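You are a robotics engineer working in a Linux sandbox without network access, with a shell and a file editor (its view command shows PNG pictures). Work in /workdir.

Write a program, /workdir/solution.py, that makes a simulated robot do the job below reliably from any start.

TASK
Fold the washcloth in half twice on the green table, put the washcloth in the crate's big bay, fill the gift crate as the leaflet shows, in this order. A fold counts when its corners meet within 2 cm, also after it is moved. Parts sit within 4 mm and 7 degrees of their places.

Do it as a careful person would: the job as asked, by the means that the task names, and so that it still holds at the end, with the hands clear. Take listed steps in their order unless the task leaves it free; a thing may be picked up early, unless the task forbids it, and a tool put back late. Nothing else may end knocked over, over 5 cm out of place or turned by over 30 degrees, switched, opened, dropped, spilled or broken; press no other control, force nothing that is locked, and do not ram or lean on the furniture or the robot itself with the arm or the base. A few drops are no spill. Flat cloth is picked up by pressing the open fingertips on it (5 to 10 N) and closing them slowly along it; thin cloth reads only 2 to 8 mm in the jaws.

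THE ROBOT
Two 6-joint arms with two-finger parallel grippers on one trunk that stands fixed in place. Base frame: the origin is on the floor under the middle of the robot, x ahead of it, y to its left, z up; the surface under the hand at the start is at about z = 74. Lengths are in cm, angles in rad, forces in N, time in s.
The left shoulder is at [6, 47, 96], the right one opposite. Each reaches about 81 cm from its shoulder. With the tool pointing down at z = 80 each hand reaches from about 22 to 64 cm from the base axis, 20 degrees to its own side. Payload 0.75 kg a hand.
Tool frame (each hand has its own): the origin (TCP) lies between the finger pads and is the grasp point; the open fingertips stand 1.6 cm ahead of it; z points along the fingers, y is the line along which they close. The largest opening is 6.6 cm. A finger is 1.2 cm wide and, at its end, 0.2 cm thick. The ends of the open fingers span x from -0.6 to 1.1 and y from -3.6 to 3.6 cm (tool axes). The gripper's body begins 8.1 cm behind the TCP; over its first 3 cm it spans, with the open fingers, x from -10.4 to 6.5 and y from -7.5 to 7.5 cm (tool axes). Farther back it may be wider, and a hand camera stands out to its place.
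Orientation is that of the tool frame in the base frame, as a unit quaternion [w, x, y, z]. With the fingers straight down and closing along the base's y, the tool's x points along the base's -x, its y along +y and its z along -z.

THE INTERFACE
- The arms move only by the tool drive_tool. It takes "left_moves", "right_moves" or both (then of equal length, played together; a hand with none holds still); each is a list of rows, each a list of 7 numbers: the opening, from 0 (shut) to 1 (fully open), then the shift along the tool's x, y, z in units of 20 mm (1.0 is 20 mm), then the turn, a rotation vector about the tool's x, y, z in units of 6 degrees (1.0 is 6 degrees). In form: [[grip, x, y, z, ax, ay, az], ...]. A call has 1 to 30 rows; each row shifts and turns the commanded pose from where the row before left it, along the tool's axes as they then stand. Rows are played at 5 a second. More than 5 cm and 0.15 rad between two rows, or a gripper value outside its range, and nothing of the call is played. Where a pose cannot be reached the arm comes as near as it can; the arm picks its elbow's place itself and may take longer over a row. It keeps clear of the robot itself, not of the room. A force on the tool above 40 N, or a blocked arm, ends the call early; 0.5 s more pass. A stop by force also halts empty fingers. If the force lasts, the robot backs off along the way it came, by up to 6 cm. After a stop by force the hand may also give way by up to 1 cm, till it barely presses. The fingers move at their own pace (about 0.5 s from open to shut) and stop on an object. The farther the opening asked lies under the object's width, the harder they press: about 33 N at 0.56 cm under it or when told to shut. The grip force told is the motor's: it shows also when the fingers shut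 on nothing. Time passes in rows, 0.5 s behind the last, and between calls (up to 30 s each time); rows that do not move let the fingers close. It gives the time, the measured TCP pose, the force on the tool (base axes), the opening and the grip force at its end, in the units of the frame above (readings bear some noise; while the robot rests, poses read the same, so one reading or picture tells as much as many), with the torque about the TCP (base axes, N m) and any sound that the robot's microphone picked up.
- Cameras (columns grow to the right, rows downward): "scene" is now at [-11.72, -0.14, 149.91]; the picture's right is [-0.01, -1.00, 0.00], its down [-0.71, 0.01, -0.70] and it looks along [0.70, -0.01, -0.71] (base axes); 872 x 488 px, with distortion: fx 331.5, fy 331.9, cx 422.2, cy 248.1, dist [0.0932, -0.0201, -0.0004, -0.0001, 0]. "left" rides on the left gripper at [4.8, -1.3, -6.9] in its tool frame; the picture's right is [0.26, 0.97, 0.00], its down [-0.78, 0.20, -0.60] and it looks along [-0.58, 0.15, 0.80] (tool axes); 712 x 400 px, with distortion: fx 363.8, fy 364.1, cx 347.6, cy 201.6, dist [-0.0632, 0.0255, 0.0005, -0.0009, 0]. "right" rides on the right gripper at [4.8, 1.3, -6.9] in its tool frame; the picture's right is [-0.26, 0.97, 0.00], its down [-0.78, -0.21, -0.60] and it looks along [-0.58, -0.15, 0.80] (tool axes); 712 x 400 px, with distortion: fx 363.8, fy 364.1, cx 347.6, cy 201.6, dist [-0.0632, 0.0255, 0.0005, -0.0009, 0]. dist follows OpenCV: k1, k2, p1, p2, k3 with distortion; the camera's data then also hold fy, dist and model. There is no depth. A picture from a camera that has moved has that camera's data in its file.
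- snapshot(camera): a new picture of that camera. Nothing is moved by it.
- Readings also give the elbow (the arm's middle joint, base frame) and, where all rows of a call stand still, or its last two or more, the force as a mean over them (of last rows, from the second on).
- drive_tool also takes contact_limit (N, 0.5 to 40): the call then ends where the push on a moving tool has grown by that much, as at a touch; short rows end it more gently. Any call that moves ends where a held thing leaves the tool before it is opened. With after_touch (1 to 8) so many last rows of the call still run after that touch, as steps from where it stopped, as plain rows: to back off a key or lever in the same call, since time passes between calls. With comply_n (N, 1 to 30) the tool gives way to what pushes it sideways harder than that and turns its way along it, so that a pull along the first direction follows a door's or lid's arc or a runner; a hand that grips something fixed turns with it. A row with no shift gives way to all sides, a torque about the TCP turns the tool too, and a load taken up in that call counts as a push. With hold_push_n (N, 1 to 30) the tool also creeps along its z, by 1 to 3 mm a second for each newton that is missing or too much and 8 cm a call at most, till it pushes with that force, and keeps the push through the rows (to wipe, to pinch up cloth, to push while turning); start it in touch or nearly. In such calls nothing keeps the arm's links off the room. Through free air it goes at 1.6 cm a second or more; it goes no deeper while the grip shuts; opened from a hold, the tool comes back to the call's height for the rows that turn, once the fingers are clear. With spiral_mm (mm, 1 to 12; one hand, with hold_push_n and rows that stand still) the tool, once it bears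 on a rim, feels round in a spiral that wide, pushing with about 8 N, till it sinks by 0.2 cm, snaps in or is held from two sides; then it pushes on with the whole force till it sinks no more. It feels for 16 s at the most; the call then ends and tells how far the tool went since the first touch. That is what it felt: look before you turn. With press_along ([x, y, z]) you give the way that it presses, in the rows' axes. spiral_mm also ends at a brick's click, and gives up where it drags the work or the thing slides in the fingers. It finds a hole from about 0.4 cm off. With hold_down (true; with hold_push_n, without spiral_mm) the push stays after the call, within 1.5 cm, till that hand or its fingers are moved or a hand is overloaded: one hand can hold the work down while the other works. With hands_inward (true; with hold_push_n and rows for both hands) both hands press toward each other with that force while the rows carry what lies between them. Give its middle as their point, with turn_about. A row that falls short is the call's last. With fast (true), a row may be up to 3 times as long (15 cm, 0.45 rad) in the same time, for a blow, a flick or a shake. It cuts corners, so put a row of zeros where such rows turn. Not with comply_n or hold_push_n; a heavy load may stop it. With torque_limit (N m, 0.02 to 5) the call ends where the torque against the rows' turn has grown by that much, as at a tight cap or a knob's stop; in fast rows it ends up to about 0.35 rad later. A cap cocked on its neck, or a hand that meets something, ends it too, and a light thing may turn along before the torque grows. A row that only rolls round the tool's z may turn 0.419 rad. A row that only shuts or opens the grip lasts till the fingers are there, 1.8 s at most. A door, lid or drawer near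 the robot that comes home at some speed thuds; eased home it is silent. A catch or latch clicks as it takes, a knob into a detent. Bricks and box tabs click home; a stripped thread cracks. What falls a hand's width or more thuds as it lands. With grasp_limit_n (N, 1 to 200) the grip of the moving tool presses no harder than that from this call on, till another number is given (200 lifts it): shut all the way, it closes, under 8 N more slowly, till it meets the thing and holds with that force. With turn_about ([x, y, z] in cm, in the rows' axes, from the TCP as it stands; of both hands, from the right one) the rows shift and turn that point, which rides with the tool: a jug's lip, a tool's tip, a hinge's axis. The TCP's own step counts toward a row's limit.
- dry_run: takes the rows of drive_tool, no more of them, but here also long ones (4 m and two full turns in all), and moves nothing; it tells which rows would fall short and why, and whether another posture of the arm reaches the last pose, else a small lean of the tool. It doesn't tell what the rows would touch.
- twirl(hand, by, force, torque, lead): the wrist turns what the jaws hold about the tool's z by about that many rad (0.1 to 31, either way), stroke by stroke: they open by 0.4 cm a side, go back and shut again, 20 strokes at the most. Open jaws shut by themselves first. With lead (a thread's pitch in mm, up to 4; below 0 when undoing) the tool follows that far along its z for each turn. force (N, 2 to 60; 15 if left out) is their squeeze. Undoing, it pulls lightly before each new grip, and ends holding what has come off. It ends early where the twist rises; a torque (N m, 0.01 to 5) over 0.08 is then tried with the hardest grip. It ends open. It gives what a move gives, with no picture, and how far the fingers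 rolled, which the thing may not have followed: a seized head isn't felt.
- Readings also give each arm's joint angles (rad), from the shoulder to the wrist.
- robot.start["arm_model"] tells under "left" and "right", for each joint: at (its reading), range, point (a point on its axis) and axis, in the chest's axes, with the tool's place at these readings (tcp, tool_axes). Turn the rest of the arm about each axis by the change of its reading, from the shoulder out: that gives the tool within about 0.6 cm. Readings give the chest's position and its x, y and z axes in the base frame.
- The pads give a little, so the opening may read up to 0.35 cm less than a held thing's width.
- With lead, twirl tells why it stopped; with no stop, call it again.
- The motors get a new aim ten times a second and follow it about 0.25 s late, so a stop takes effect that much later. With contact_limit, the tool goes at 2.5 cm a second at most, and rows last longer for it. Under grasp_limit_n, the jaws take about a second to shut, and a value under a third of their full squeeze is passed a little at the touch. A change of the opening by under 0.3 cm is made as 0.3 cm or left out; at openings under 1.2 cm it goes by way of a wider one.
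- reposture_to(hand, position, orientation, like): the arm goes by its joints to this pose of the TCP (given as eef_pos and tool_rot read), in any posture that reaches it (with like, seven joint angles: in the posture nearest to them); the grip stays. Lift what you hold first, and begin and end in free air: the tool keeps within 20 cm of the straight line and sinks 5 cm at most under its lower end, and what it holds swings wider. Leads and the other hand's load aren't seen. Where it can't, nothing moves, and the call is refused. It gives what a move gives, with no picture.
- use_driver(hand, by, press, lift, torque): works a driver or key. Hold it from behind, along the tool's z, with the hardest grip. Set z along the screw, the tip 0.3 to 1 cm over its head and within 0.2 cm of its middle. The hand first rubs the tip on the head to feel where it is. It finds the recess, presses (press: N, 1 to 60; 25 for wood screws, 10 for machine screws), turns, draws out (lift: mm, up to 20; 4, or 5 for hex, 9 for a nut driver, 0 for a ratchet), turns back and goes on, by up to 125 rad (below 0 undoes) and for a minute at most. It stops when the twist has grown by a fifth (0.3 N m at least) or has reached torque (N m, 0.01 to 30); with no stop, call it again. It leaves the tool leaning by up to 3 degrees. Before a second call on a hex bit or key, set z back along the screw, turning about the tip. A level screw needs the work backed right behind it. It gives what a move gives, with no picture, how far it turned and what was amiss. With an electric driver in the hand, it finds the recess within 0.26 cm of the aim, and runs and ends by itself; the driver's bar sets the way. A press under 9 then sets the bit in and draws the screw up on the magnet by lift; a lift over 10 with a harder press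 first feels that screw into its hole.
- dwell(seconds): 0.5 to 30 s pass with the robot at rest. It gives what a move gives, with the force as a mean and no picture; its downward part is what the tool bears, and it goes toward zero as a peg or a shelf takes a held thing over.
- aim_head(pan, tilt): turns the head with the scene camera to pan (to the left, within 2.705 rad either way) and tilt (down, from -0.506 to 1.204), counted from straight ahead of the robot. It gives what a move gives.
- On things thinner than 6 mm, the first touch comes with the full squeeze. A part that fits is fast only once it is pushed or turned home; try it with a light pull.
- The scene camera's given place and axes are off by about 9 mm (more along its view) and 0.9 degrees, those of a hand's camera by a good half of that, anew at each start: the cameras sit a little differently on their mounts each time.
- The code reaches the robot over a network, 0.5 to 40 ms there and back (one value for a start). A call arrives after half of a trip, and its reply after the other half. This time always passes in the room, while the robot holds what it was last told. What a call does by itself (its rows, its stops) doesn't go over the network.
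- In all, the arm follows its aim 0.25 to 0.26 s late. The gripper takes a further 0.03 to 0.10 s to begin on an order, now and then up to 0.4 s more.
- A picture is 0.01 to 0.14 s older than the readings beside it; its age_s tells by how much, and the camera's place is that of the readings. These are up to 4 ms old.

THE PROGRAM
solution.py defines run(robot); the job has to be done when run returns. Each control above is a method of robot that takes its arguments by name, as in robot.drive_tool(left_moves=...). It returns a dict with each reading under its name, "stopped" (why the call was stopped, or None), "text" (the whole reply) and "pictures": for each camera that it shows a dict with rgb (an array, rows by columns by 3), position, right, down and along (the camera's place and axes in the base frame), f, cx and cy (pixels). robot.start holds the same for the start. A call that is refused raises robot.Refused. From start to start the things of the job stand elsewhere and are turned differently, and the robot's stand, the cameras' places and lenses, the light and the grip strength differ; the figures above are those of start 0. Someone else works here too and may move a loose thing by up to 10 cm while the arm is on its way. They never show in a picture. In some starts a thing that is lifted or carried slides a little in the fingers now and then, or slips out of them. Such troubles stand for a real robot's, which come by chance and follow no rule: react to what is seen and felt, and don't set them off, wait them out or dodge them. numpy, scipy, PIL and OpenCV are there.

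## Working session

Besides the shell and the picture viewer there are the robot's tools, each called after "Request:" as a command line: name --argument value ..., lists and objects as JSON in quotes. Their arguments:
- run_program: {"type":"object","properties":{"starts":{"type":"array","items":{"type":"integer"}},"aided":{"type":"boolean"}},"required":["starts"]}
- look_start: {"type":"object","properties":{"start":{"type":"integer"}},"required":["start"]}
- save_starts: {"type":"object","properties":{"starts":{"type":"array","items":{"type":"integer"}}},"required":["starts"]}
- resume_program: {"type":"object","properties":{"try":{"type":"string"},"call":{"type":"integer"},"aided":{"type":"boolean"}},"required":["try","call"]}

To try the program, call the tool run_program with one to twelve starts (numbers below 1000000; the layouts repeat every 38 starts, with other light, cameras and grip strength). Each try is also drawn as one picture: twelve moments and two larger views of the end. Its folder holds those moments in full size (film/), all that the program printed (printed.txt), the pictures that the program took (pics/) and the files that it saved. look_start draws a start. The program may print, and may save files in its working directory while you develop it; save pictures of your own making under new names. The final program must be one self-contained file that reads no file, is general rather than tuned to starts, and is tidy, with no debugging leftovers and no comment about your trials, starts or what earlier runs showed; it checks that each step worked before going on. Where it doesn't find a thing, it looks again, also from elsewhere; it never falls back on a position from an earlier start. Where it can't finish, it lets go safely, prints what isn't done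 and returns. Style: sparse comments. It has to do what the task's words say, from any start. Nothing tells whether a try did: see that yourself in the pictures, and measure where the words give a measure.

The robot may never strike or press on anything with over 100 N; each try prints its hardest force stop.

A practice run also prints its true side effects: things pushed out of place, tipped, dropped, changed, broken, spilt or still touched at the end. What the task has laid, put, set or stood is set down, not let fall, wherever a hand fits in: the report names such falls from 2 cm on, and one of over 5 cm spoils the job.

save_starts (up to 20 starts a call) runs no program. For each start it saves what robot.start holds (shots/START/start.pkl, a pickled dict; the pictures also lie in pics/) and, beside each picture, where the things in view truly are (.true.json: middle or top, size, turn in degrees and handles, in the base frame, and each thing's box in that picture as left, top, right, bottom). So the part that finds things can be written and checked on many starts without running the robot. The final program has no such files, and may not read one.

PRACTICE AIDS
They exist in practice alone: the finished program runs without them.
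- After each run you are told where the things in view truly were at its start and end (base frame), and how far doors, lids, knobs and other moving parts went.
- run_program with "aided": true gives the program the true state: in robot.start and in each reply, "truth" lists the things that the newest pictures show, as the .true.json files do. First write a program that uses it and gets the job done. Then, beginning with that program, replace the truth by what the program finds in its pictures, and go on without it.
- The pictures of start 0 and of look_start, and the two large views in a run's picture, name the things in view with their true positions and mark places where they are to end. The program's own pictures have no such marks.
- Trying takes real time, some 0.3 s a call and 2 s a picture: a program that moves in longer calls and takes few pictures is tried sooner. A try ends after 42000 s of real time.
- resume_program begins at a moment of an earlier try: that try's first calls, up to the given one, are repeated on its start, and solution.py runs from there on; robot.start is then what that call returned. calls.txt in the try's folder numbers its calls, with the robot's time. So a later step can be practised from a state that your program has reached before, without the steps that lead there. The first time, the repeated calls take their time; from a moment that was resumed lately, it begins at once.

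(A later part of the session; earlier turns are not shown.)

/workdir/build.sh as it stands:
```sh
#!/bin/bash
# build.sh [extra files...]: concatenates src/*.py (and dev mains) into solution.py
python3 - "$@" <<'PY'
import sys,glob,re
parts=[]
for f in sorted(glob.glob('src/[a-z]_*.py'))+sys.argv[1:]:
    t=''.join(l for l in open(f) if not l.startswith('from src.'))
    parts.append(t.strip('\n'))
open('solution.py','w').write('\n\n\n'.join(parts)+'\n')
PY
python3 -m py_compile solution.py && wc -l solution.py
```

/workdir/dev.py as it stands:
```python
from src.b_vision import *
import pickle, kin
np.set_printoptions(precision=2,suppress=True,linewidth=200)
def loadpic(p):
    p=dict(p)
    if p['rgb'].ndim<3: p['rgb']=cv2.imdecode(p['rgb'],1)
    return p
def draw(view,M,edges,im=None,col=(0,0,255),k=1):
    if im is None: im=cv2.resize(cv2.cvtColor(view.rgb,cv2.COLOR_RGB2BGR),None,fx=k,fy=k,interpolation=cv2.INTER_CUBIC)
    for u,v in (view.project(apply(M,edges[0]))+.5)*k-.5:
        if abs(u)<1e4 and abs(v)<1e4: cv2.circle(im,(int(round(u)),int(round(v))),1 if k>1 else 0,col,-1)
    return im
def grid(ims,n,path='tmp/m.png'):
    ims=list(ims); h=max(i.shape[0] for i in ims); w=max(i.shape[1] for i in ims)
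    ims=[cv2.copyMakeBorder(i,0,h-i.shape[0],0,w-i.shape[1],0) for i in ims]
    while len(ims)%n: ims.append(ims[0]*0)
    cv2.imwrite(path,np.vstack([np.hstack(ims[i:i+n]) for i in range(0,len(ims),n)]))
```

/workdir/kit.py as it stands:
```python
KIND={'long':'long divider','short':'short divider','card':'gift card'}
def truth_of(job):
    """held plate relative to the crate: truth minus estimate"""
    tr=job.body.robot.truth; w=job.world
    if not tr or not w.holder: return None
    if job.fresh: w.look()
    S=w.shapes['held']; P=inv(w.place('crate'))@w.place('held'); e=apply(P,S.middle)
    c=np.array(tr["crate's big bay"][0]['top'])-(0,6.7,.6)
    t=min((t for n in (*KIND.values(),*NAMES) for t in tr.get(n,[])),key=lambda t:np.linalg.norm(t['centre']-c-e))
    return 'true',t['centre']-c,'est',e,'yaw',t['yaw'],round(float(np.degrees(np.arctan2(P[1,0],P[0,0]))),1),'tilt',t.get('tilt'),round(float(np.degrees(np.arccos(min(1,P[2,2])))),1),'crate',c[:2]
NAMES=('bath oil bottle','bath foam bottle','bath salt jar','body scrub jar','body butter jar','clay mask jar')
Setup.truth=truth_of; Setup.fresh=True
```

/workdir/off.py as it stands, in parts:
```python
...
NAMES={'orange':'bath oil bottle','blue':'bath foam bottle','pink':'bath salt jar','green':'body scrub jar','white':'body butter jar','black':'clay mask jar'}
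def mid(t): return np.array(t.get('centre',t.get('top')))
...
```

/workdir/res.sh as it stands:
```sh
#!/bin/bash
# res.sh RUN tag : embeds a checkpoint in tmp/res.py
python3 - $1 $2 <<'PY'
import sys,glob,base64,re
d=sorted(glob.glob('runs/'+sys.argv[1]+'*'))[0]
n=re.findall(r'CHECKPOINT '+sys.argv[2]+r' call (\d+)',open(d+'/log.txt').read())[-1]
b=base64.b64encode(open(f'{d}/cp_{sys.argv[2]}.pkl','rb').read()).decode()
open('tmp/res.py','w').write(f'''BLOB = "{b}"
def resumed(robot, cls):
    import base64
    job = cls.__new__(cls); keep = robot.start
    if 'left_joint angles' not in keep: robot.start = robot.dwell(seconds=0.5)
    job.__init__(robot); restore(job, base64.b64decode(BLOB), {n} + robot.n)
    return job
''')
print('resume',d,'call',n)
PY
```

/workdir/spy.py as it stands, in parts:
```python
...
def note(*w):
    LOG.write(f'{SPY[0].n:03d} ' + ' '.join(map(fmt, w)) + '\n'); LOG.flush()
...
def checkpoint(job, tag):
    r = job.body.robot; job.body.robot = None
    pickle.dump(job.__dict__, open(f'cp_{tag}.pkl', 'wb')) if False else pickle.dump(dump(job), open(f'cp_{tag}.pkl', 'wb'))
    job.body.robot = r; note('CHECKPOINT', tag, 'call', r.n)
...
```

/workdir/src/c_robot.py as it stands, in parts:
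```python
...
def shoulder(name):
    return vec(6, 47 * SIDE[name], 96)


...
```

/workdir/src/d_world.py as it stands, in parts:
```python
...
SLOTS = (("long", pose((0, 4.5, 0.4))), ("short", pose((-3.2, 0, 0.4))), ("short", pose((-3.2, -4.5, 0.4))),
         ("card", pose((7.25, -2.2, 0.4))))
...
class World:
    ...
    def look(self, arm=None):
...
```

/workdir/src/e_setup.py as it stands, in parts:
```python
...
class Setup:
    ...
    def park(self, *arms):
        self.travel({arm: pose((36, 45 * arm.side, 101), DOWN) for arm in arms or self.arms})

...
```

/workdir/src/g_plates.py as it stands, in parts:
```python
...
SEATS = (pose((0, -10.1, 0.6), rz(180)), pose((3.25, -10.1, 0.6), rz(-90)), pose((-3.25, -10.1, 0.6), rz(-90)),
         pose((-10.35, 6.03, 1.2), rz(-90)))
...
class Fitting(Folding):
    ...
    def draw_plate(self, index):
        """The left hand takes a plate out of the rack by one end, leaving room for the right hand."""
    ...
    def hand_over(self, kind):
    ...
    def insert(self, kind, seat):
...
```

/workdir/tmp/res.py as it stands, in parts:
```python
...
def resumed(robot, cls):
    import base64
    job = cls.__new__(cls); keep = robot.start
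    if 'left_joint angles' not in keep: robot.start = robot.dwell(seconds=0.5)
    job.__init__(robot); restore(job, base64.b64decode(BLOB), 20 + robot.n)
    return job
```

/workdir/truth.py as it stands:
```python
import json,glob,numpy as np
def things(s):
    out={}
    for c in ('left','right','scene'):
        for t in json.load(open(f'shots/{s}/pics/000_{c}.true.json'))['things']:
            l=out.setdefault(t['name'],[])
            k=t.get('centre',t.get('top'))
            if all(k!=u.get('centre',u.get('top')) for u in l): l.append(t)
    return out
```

```bash
cd /workdir; cat off.py; cat pics.py; cut -c1-200 runs/034_start0/log.txt | tail -60
```

```text
"""offline helpers: a job from a checkpoint or from the truth, pictures from run folders"""
import glob,json,pickle,importlib,sys
import numpy as np,cv2
from truth import things
M=importlib.import_module('src.'+sorted(glob.glob('src/[a-z]_*.py'))[-1][4:-3]); globals().update({k:v for k,v in vars(M).items() if k[0]!='_'})
np.set_printoptions(precision=2,suppress=True,linewidth=200)
class Fake:
    Refused=Exception
    def __init__(s,n=0): s.start=pickle.load(open(f'shots/{n}/start.pkl','rb'))
def rundir(run): return sorted(glob.glob(f'runs/{run}*'))[0]
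def from_cp(run,tag,cls=None):
    job=(cls or Setup)(Fake()); d=pickle.load(open(f'{rundir(run)}/cp_{tag}.pkl','rb')); d['body'].pop('robot',None)
    if len(d['world']['x'])==48: d['world']['x']=np.r_[d['world']['x'],np.zeros(6)]; d['world']['cov']=np.pad(d['world']['cov'],(0,6)); d['world']['tones']=d['body'].pop('tones')
    for k,v in d.get('shapes',{}).items(): job.world.shapes[k]=Shape(*v)
    job.__dict__.update(d['job']); job.world.__dict__.update(d['world']); job.body.__dict__.update(d['body'])
    for a,x in zip(job.arms,d['arms']): a.__dict__.update(x); a.error=job.world.x[PARTS[a.name]]
    job.world.holder=getattr(job,d['holder']) if d.get('holder') else None
    return job
def pic(path):
    p=json.load(open(path[:-4]+'.json')); p['rgb']=cv2.imread(path)[...,::-1]; return p
def view_of(job,run,name):
    v=View(pic(f'{rundir(run)}/pics/{name}.png')); cam=name.split('_')[1]; v.arm=None if cam=='scene' else getattr(job.body,cam)
    if v.arm: v.arm.mask_fingers(v)
    v.sort_colours(job.world.tones[cam][0]); return v
NAMES={'orange':'bath oil bottle','blue':'bath foam bottle','pink':'bath salt jar','green':'body scrub jar','white':'body butter jar','black':'clay mask jar'}
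def mid(t): return np.array(t.get('centre',t.get('top')))
def from_truth(s,cls=None):
    job=(cls or Setup)(Fake(s)); t=things(s); w=job.world
    yaw=lambda n: np.radians([v for k,v in t[n][0].items() if 'yaw' in k or 'turn' in k][0])
    w.x[PARTS['crate']]=*(mid(t["crate's big bay"][0])[:2]-(0,6.7)),0
    if 'divider rack' not in t: t['divider rack']=[dict(t['long divider'][0])]; r=t['divider rack'][0]; r['centre']=mid(r)-rz(r['yaw'])@vec(0,4.5,0)
    w.x[PARTS['rack']]=*mid(t['divider rack'][0])[:2],yaw('divider rack'); w.found={'crate','rack'}
    w.jars={k:vec(*mid(t[n][0])[:2],74) for k,n in NAMES.items() if n in t}
    if 'gift leaflet' in t:
        R=rexp(Z*(yaw('gift leaflet')+np.pi/2)); w.leaflet=pose(vec(*mid(t['gift leaflet'][0])[:2],74)-R@vec(9.7,0,0),R@ry(20))
    for a in job.arms: a.aim=a.q=a.joints(pose((36,45*a.side,101),DOWN))
    return job,t
import sys,glob,cv2
from dev import grid
# pics.py run cols scale names...
run=sorted(glob.glob('runs/'+sys.argv[1]+'*'))[0]; n=int(sys.argv[2]); k=float(sys.argv[3])
fs=[]
for a in sys.argv[4:] or ['']:
    crop=None
    if ':' in a: a,c=a.split(':'); crop=list(map(int,c.split(',')))
    for f in sorted(glob.glob(f'{run}/{a}.png' if '/' in a else f'{run}/pics/*{a}*.png')): fs.append((f,crop))
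ims=[]
for f,c in fs:
    im=cv2.imread(f)
    if c: im=im[c[1]:c[3],c[0]:c[2]]
    im=cv2.resize(im,None,fx=k,fy=k,interpolation=cv2.INTER_AREA if k<1 else cv2.INTER_CUBIC)
    cv2.putText(im,f.split('/')[-1][:-4],(3,14),0,.45,(0,0,255),1); ims.append(im)
grid(ims,n); print(len(ims))
022 observe rack left 0.85 [-0.04  0.14 -0.07  0.   -0.    0.01]
026 left grip [ 0.02  0.09  0.19 -0.    0.01 -0.01] 0.18
029 drawn (true [ 4.  61.2  7.2] est [ 3.94 61.25  7.12] yaw -107.00 -107.80 tilt 1 0.50 crate [ 38.3 -30. ])
032 observe held None 0.96 [ 0.02  0.04 -0.08  0.   -0.   -0.  ]
033 observe held right 0.82 [ 0.23 -0.04 -0.31 -0.   -0.01 -0.  ]
037 right grip None [-0.11 -0.01 -0.07 -0.   -0.   -0.  ] 0.18
039 handed (true [-5.1 31.1  7.8] est [-4.98 31.05  7.68] yaw -90.00 -89.90 tilt 1 0.70 crate [ 38.3 -30. ])
040 CHECKPOINT handed0 call 40
046 observe crate None 0.99 [ 0.01  0.02  0.    0.   -0.    0.  ]
046 observe held None 0.77 [-0.28  0.09  0.05  0.01  0.01 -0.  ]
046 observe crate right 1.00 [ 0.07 -0.04  0.06  0.   -0.   -0.  ]
046 observe held right 0.74 [-0.08  0.01  0.03 -0.   -0.    0.  ]
047 hover (true [ -0.1 -10.2   9.3] est [ -0.03 -10.21   9.34] yaw 180.00 179.90 tilt 6 5.90 crate [ 38.3 -30. ])
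054 entry None [-0.19 -0.05 -0.12  0.   -0.01 -0.01] [1.5 0.2 2. ] (true [  0.1 -10.1   7.7] est [  0.13 -10.15   7.76] yaw -179.00 -179.50 tilt 6 6.40 crate [ 38.3 -30. ])
056 entry None [-0.17 -0.09  0.06 -0.   -0.01 -0.  ] [ 4.   0.6 -1.1] (true [ -0.3 -10.2   7.4] est [ -0.23 -10.18   7.48] yaw 180.00 -180.00 tilt 6 6.30 crate [ 38.3 -30. ])
058 entry None [-0.01 -0.07 -0.02  0.   -0.    0.  ] [-2.1 -0.2 -0.3] (true [ -0.1 -10.2   6.5] est [ -0.21 -10.17   6.52] yaw 180.00 180.00 tilt 0 0.10 crate [ 38.2 -30. ])
060 entry None [ 0.06 -0.07 -0.02  0.    0.   -0.  ] [-2.6  1.2  0.9] (true [  0.  -10.2   6. ] est [ -0.07 -10.17   6.  ] yaw 180.00 -179.90 tilt 0 0.20 crate [ 38.2 -30. ])
062 seat None [-0.24 -0.02 -0.04  0.   -0.   -0.  ] [-1.3  1.8  1.5] (true [  0.2 -10.1   2.7] est [  0.23 -10.12   2.69] yaw -180.00 -179.80 tilt 0 0.20 crate [ 38.3 -30. ])
064 CHECKPOINT in0 call 64
066 observe rack left 0.85 [-0.01  0.06 -0.12 -0.    0.    0.01]
070 left grip [0.13 0.06 0.07 0.   0.   0.  ] 0.18
073 drawn (true [ 0.4 65.7  7.5] est [ 0.4  65.76  7.49] yaw -108.00 -108.20 tilt 0 0.20 crate [ 38.3 -30. ])
076 observe held None 1.00 [ 0.03 -0.06  0.06 -0.   -0.01  0.  ]
077 observe held right 0.97 [-0.07  0.07 -0.09  0.01  0.   -0.  ]
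081 right grip None [ 0.23  0.04  0.2   0.    0.01 -0.  ] 0.18
083 handed (true [-4.9 33.3  8.3] est [-4.74 33.31  8.23] yaw -89.00 -89.40 tilt 0 0.10 crate [ 38.3 -30. ])
084 CHECKPOINT handed1 call 84
088 observe crate None 0.97 [ 0.05 -0.02  0.02 -0.   -0.    0.  ]
088 observe held None 0.81 [ 0.18  0.    0.03  0.   -0.    0.  ]
088 observe crate right 0.78 [ 0.12 -0.19 -0.07  0.   -0.01  0.  ]
088 observe held right 0.86 [-0.18 -0.    0.07  0.    0.   -0.  ]
089 hover (true [  3.1 -10.2   9.4] est [  3.07 -10.25   9.6 ] yaw -90.00 -89.80 tilt 9 8.90 crate [ 38.3 -30. ])
096 entry None [-0.13 -0.08 -0.16  0.   -0.    0.  ] [0.3 0.2 2.1] (true [  3.4 -10.1   7.6] est [  3.34 -10.19   7.76] yaw -90.00 -90.10 tilt 9 9.20 crate [ 38.3 -30. ])
098 entry None [-0.37  0.1   0.01  0.   -0.    0.  ] [ 1.  -0.4  2.1] (true [  3.3 -10.2   7.4] est [  3.16 -10.31   7.6 ] yaw -90.00 -90.10 tilt 9 9.30 crate [ 38.3 -30. ])
100 entry None [-0.06  0.27  0.11 -0.01 -0.    0.  ] [ 4.  -0.3 -1.8] (true [  3.1 -10.2   6.2] est [  2.98 -10.24   6.41] yaw -90.00 -90.10 tilt 1 0.60 crate [ 38.3 -30. ])
102 entry None [-0.03  0.01 -0.1   0.   -0.    0.  ] [-0.2 -1.5  2.1] (true [  3.4 -10.    6. ] est [  3.26 -10.09   6.12] yaw -90.00 -90.20 tilt 0 0.20 crate [ 38.3 -30. ])
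104 seat None [-0.06  0.11 -0.24  0.   -0.    0.  ] [-2.  -0.9  9.1] (true [  3.3 -10.    2.7] est [  3.17 -10.08   2.87] yaw -90.00 -90.30 tilt 0 0.30 crate [ 38.3 -30. ])
106 CHECKPOINT in1 call 106
```

View /workdir/start0/pics/000_scene.png

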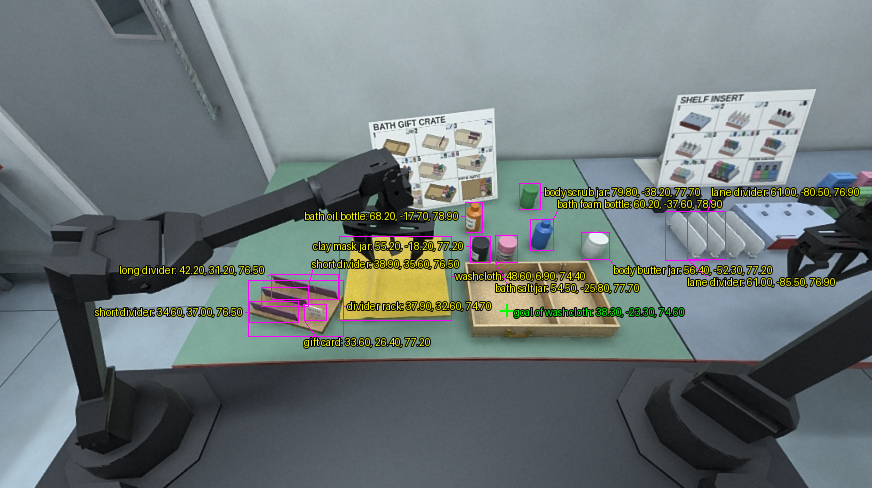

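```bash
cd /workdir; cat > m23.py <<'E'
@guarded
def run(robot):
    job=resumed(robot,Fitting)
    for i in (2,3):
        kind=SLOTS[i][0]
        job.draw_plate(i); note('drawn',job.truth()); job.world.look(job.left)
        if not job.hand_over(kind): return
        note('handed',job.truth()); job.world.look(job.right); checkpoint(job,f'handed{i}')
        job.insert(kind,SEATS[i]); checkpoint(job,f'in{i}')
    job.park(); job.world.look()
E
./res.sh 034 in1; ./build.sh spy.py tmp/res.py kit.py m23.py
```

```text
resume runs/034_start0 call 106
1528 solution.py
```

Request:
resume_program --try "runs/034_start0" --call 106 --aided true

```text
start 0: the program ran to its end; ended at 201 s after 92 calls; force stops 0; side effects: none; picture: runs/035_start0/film.png
truly, at the start (base frame, cm): washcloth middle [48.6, 6.9, 74.4], its own corners [[33.4, 21.1, 74.3], [34.1, -8.1, 74.3], [63.3, -7.2, 74.4], [63.1, 21.8, 74.3]], 98% lying open; green table top [65.5, -3.0, 74.0], turned -90.0 degrees; crate's big bay top [38.3, -23.3, 74.6], turned -90.0 degrees; long divider middle [42.2, 31.2, 76.5], turned -108.0 degrees; short divider middle [38.9, 35.6, 76.5], turned -108.0 degrees; short divider middle [34.6, 37.0, 76.5], turned -108.0 degrees; gift card middle [33.6, 26.4, 77.2], turned -108.0 degrees; bath oil bottle middle [68.2, -17.7, 78.9], turned -158.0 degrees; bath foam bottle middle [60.2, -37.6, 78.9], turned 52.0 degrees; bath salt jar middle [54.5, -25.8, 77.7], turned -105.0 degrees; body scrub jar middle [79.8, -38.2, 77.7], turned 30.0 degrees; body butter jar middle [56.4, -52.3, 77.2], turned 41.0 degrees; clay mask jar middle [55.2, -18.2, 77.2], turned -180.0 degrees; lane divider middle [61.0, -80.5, 76.9], turned -90.0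 degrees; lane divider middle [61.0, -85.5, 76.9], turned -90.0 degrees; divider rack middle [37.9, 32.6, 74.7], turned -108.0 degrees
truly, at the end (base frame, cm): washcloth middle [48.6, 6.9, 74.4], its own corners [[33.4, 21.1, 74.3], [34.1, -8.1, 74.3], [63.3, -7.2, 74.4], [63.1, 21.8, 74.3]], 98% lying open; green table top [65.5, -3.0, 74.0], turned -90.0 degrees; crate's big bay top [38.4, -23.3, 74.6], turned -90.0 degrees; long divider middle [38.5, -40.0, 76.7], turned 180.0 degrees; short divider middle [41.7, -40.0, 76.7], turned -90.0 degrees; short divider middle [35.4, -40.0, 76.7], turned -90.0 degrees; gift card middle [28.1, -24.0, 78.0], turned -90.0 degrees; bath oil bottle middle [68.2, -17.7, 78.9], turned -158.0 degrees; bath foam bottle middle [60.2, -37.6, 78.9], turned 52.0 degrees; bath salt jar middle [54.5, -25.8, 77.7], turned -105.0 degrees; body scrub jar middle [79.8, -38.2, 77.7], turned 30.0 degrees; body butter jar middle [56.4, -52.3, 77.2], turned 41.0 degrees; clay mask jar middle [55.2, -18.2, 77.2], turned -180.0 degrees; divider rack middle [37.7, 32.5, 74.7], turned -107.0 degrees; gift crate middle [38.2, -30.0, 76.6], turned -90.0 degrees
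```

```bash
cd /workdir; cut -c1-220 runs/035*/log.txt; ls runs/035*/pics | grep png | tr '\n' ' '
```

```text
108 observe rack left 0.93 [ 0.01 -0.05  0.07 -0.01 -0.    0.01]
112 left grip [ 0.15  0.01 -0.01 -0.    0.   -0.  ] 0.18
115 drawn (true [-3.8 67.   7.5] est [-3.61 67.07  7.41] yaw -107.00 -107.60 tilt 1 0.10 crate [ 38.3 -30. ])
118 observe held None 1.00 [-0.09 -0.01  0.12 -0.    0.    0.  ]
119 observe held right 0.96 [ 0.02  0.01 -0.09  0.01 -0.    0.  ]
123 right grip None [ 0.07  0.12  0.06 -0.    0.01  0.  ] 0.18
125 handed (true [-5.  33.2  7.7] est [-4.9  33.16  7.8 ] yaw -89.00 -89.30 tilt 1 0.60 crate [ 38.3 -30. ])
126 CHECKPOINT handed2 call 126
132 observe crate None 0.95 [ 0.05  0.01  0.01  0.   -0.    0.  ]
132 observe held None 0.96 [-0.1   0.02 -0.1   0.   -0.01  0.  ]
132 observe crate right 0.73 [ 0.14 -0.01  0.02  0.   -0.   -0.  ]
132 observe held right 0.84 [ 0.02  0.02 -0.06 -0.    0.   -0.  ]
133 hover (true [ -3.2 -10.1   9.4] est [ -3.31 -10.11   9.37] yaw -90.00 -89.80 tilt 9 9.10 crate [ 38.3 -30. ])
140 entry None [ 0.09 -0.12 -0.15  0.01 -0.    0.  ] [1.1 0.2 1. ] (true [ -3.1 -10.4   7.7] est [ -3.1  -10.39   7.67] yaw -90.00 -90.10 tilt 9 9.10 crate [ 38.3 -30. ])
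142 entry None [-0.21 -0.06 -0.05  0.01 -0.   -0.01] [-2.3  1.7  0.3] (true [ -3.1 -10.5   7.6] est [ -3.19 -10.48   7.59] yaw -90.00 -89.70 tilt 9 9.20 crate [ 38.3 -30. ])
144 entry None [-0.08 -0.04  0.1  -0.   -0.01 -0.  ] [ 2.9  0.7 -1.3] (true [ -3.2 -10.2   6.5] est [ -3.23 -10.21   6.44] yaw -90.00 -89.80 tilt 1 0.40 crate [ 38.3 -30. ])
146 entry None [-0.01 -0.11  0.    0.01 -0.    0.  ] [ 0.3 -0.4  1.4] (true [ -3.1 -10.1   6. ] est [ -3.11 -10.09   6.01] yaw -90.00 -90.20 tilt 1 0.40 crate [ 38.3 -30. ])
148 seat None [-0.09 -0.26 -0.09  0.   -0.01 -0.01] [-1.3  0.   9.1] (true [ -3.  -10.1   2.8] est [ -2.99 -10.01   2.73] yaw -90.00 -89.70 tilt 1 0.60 crate [ 38.3 -30. ])
150 CHECKPOINT in2 call 150
152 observe rack left 0.88 [ 0.04  0.1   0.09 -0.   -0.    0.01]
155 left grip [ 0.    0.03  0.1  -0.    0.    0.  ] 0.08
158 drawn (true [-5.  56.3  8.2] est [-4.95 56.34  8.2 ] yaw -107.00 -107.90 tilt 1 0.40 crate [ 38.3 -30. ])
161 observe held None 0.22 [-0.   -0.01 -0.02  0.    0.   -0.  ]
162 observe held right 0.89 [-0.68 -0.1   0.36  0.01  0.   -0.01]
165 right grip None [-0.02 -0.13  0.01  0.01 -0.   -0.  ] 0.08
167 handed (true [-5.  31.8  8.7] est [-4.84 32.09  8.99] yaw -90.00 -89.80 tilt 0 0.40 crate [ 38.3 -30. ])
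168 CHECKPOINT handed3 call 168
174 observe crate None 0.98 [ 0.03  0.    0.01 -0.   -0.    0.  ]
174 observe held None 0.68 [ 0.46 -0.16  0.02 -0.    0.01  0.  ]
174 observe crate right 0.65 [-0.06 -0.24 -0.09 -0.01  0.   -0.  ]
174 observe held right 0.90 [ 0.18  0.   -0.19 -0.   -0.   -0.  ]
175 hover (true [-10.6   5.4   8.8] est [-10.67   5.24   9.03] yaw -90.00 -90.00 tilt 12 12.70 crate [ 38.3 -30. ])
182 entry None [-0.09 -0.14 -0.05  0.   -0.   -0.  ] [0.9 0.6 1.8] (true [-10.6   5.8   7.6] est [-10.6    5.7    7.81] yaw -90.00 -90.00 tilt 12 12.20 crate [ 38.3 -30. ])
184 entry None [ 0.1   0.11 -0.06 -0.01  0.   -0.  ] [-3.  -0.9 -0.1] (true [-10.2   5.6   7.5] est [-10.27   5.52   7.7 ] yaw -90.00 -89.90 tilt 11 11.70 crate [ 38.3 -30. ])
186 entry None [-0.11  0.06 -0.07 -0.01 -0.   -0.  ] [-1.3 -0.1  2.7] (true [-10.3   5.8   6.5] est [-10.22   5.7    6.78] yaw -90.00 -89.80 tilt 12 12.10 crate [ 38.4 -30. ])
188 entry None [-0.28  0.1   0.01 -0.01 -0.   -0.  ] [-1.3  0.9  1.5] (true [-10.3   5.6   6.5] est [-10.26   5.54   6.69] yaw -90.00 -89.90 tilt 12 12.10 crate [ 38.4 -30. ])
190 entry None [ 0.01  0.11 -0.02 -0.    0.   -0.  ] [-3.7 -0.5  1. ] (true [-10.3   5.9   5.9] est [-10.27   5.81   6.12] yaw -90.00 -90.00 tilt 1 0.10 crate [ 38.4 -30. ])
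192 entry None [ 0.07 -0.04 -0.07  0.    0.   -0.  ] [-1.3 -0.7  1.5] (true [-10.3   6.    5.4] est [-10.22   5.93   5.64] yaw -90.00 -90.00 tilt 1 0.30 crate [ 38.4 -30. ])
194 seat None [ 0.02 -0.12 -0.06  0.    0.    0.  ] [-0.1 -0.9  3.9] (true [-10.3   6.1   4.3] est [-10.19   5.98   4.5 ] yaw -90.00 -90.10 tilt 1 0.30 crate [ 38.4 -30. ])
196 CHECKPOINT in3 call 196
130_left.png 138_scene.png 139_left.png 141_scene.png 142_right.png 148_scene.png 149_right.png 154_scene.png 155_right.png 156_scene.png 163_scene.png 165_scene.png 167_scene.png 169_scene.png 171_scene.png 172_right.png 175_left.png 182_scene.png 183_left.png 185_scene.png 186_right.png 191_scene.png 192_right.png 197_scene.png 198_right.png 199_scene.png 206_scene.png 208_scene.png 210_scene.png 212_scene.png 214_scene.png 216_scene.png 218_scene.png 219_right.png 222_scene.png 
```

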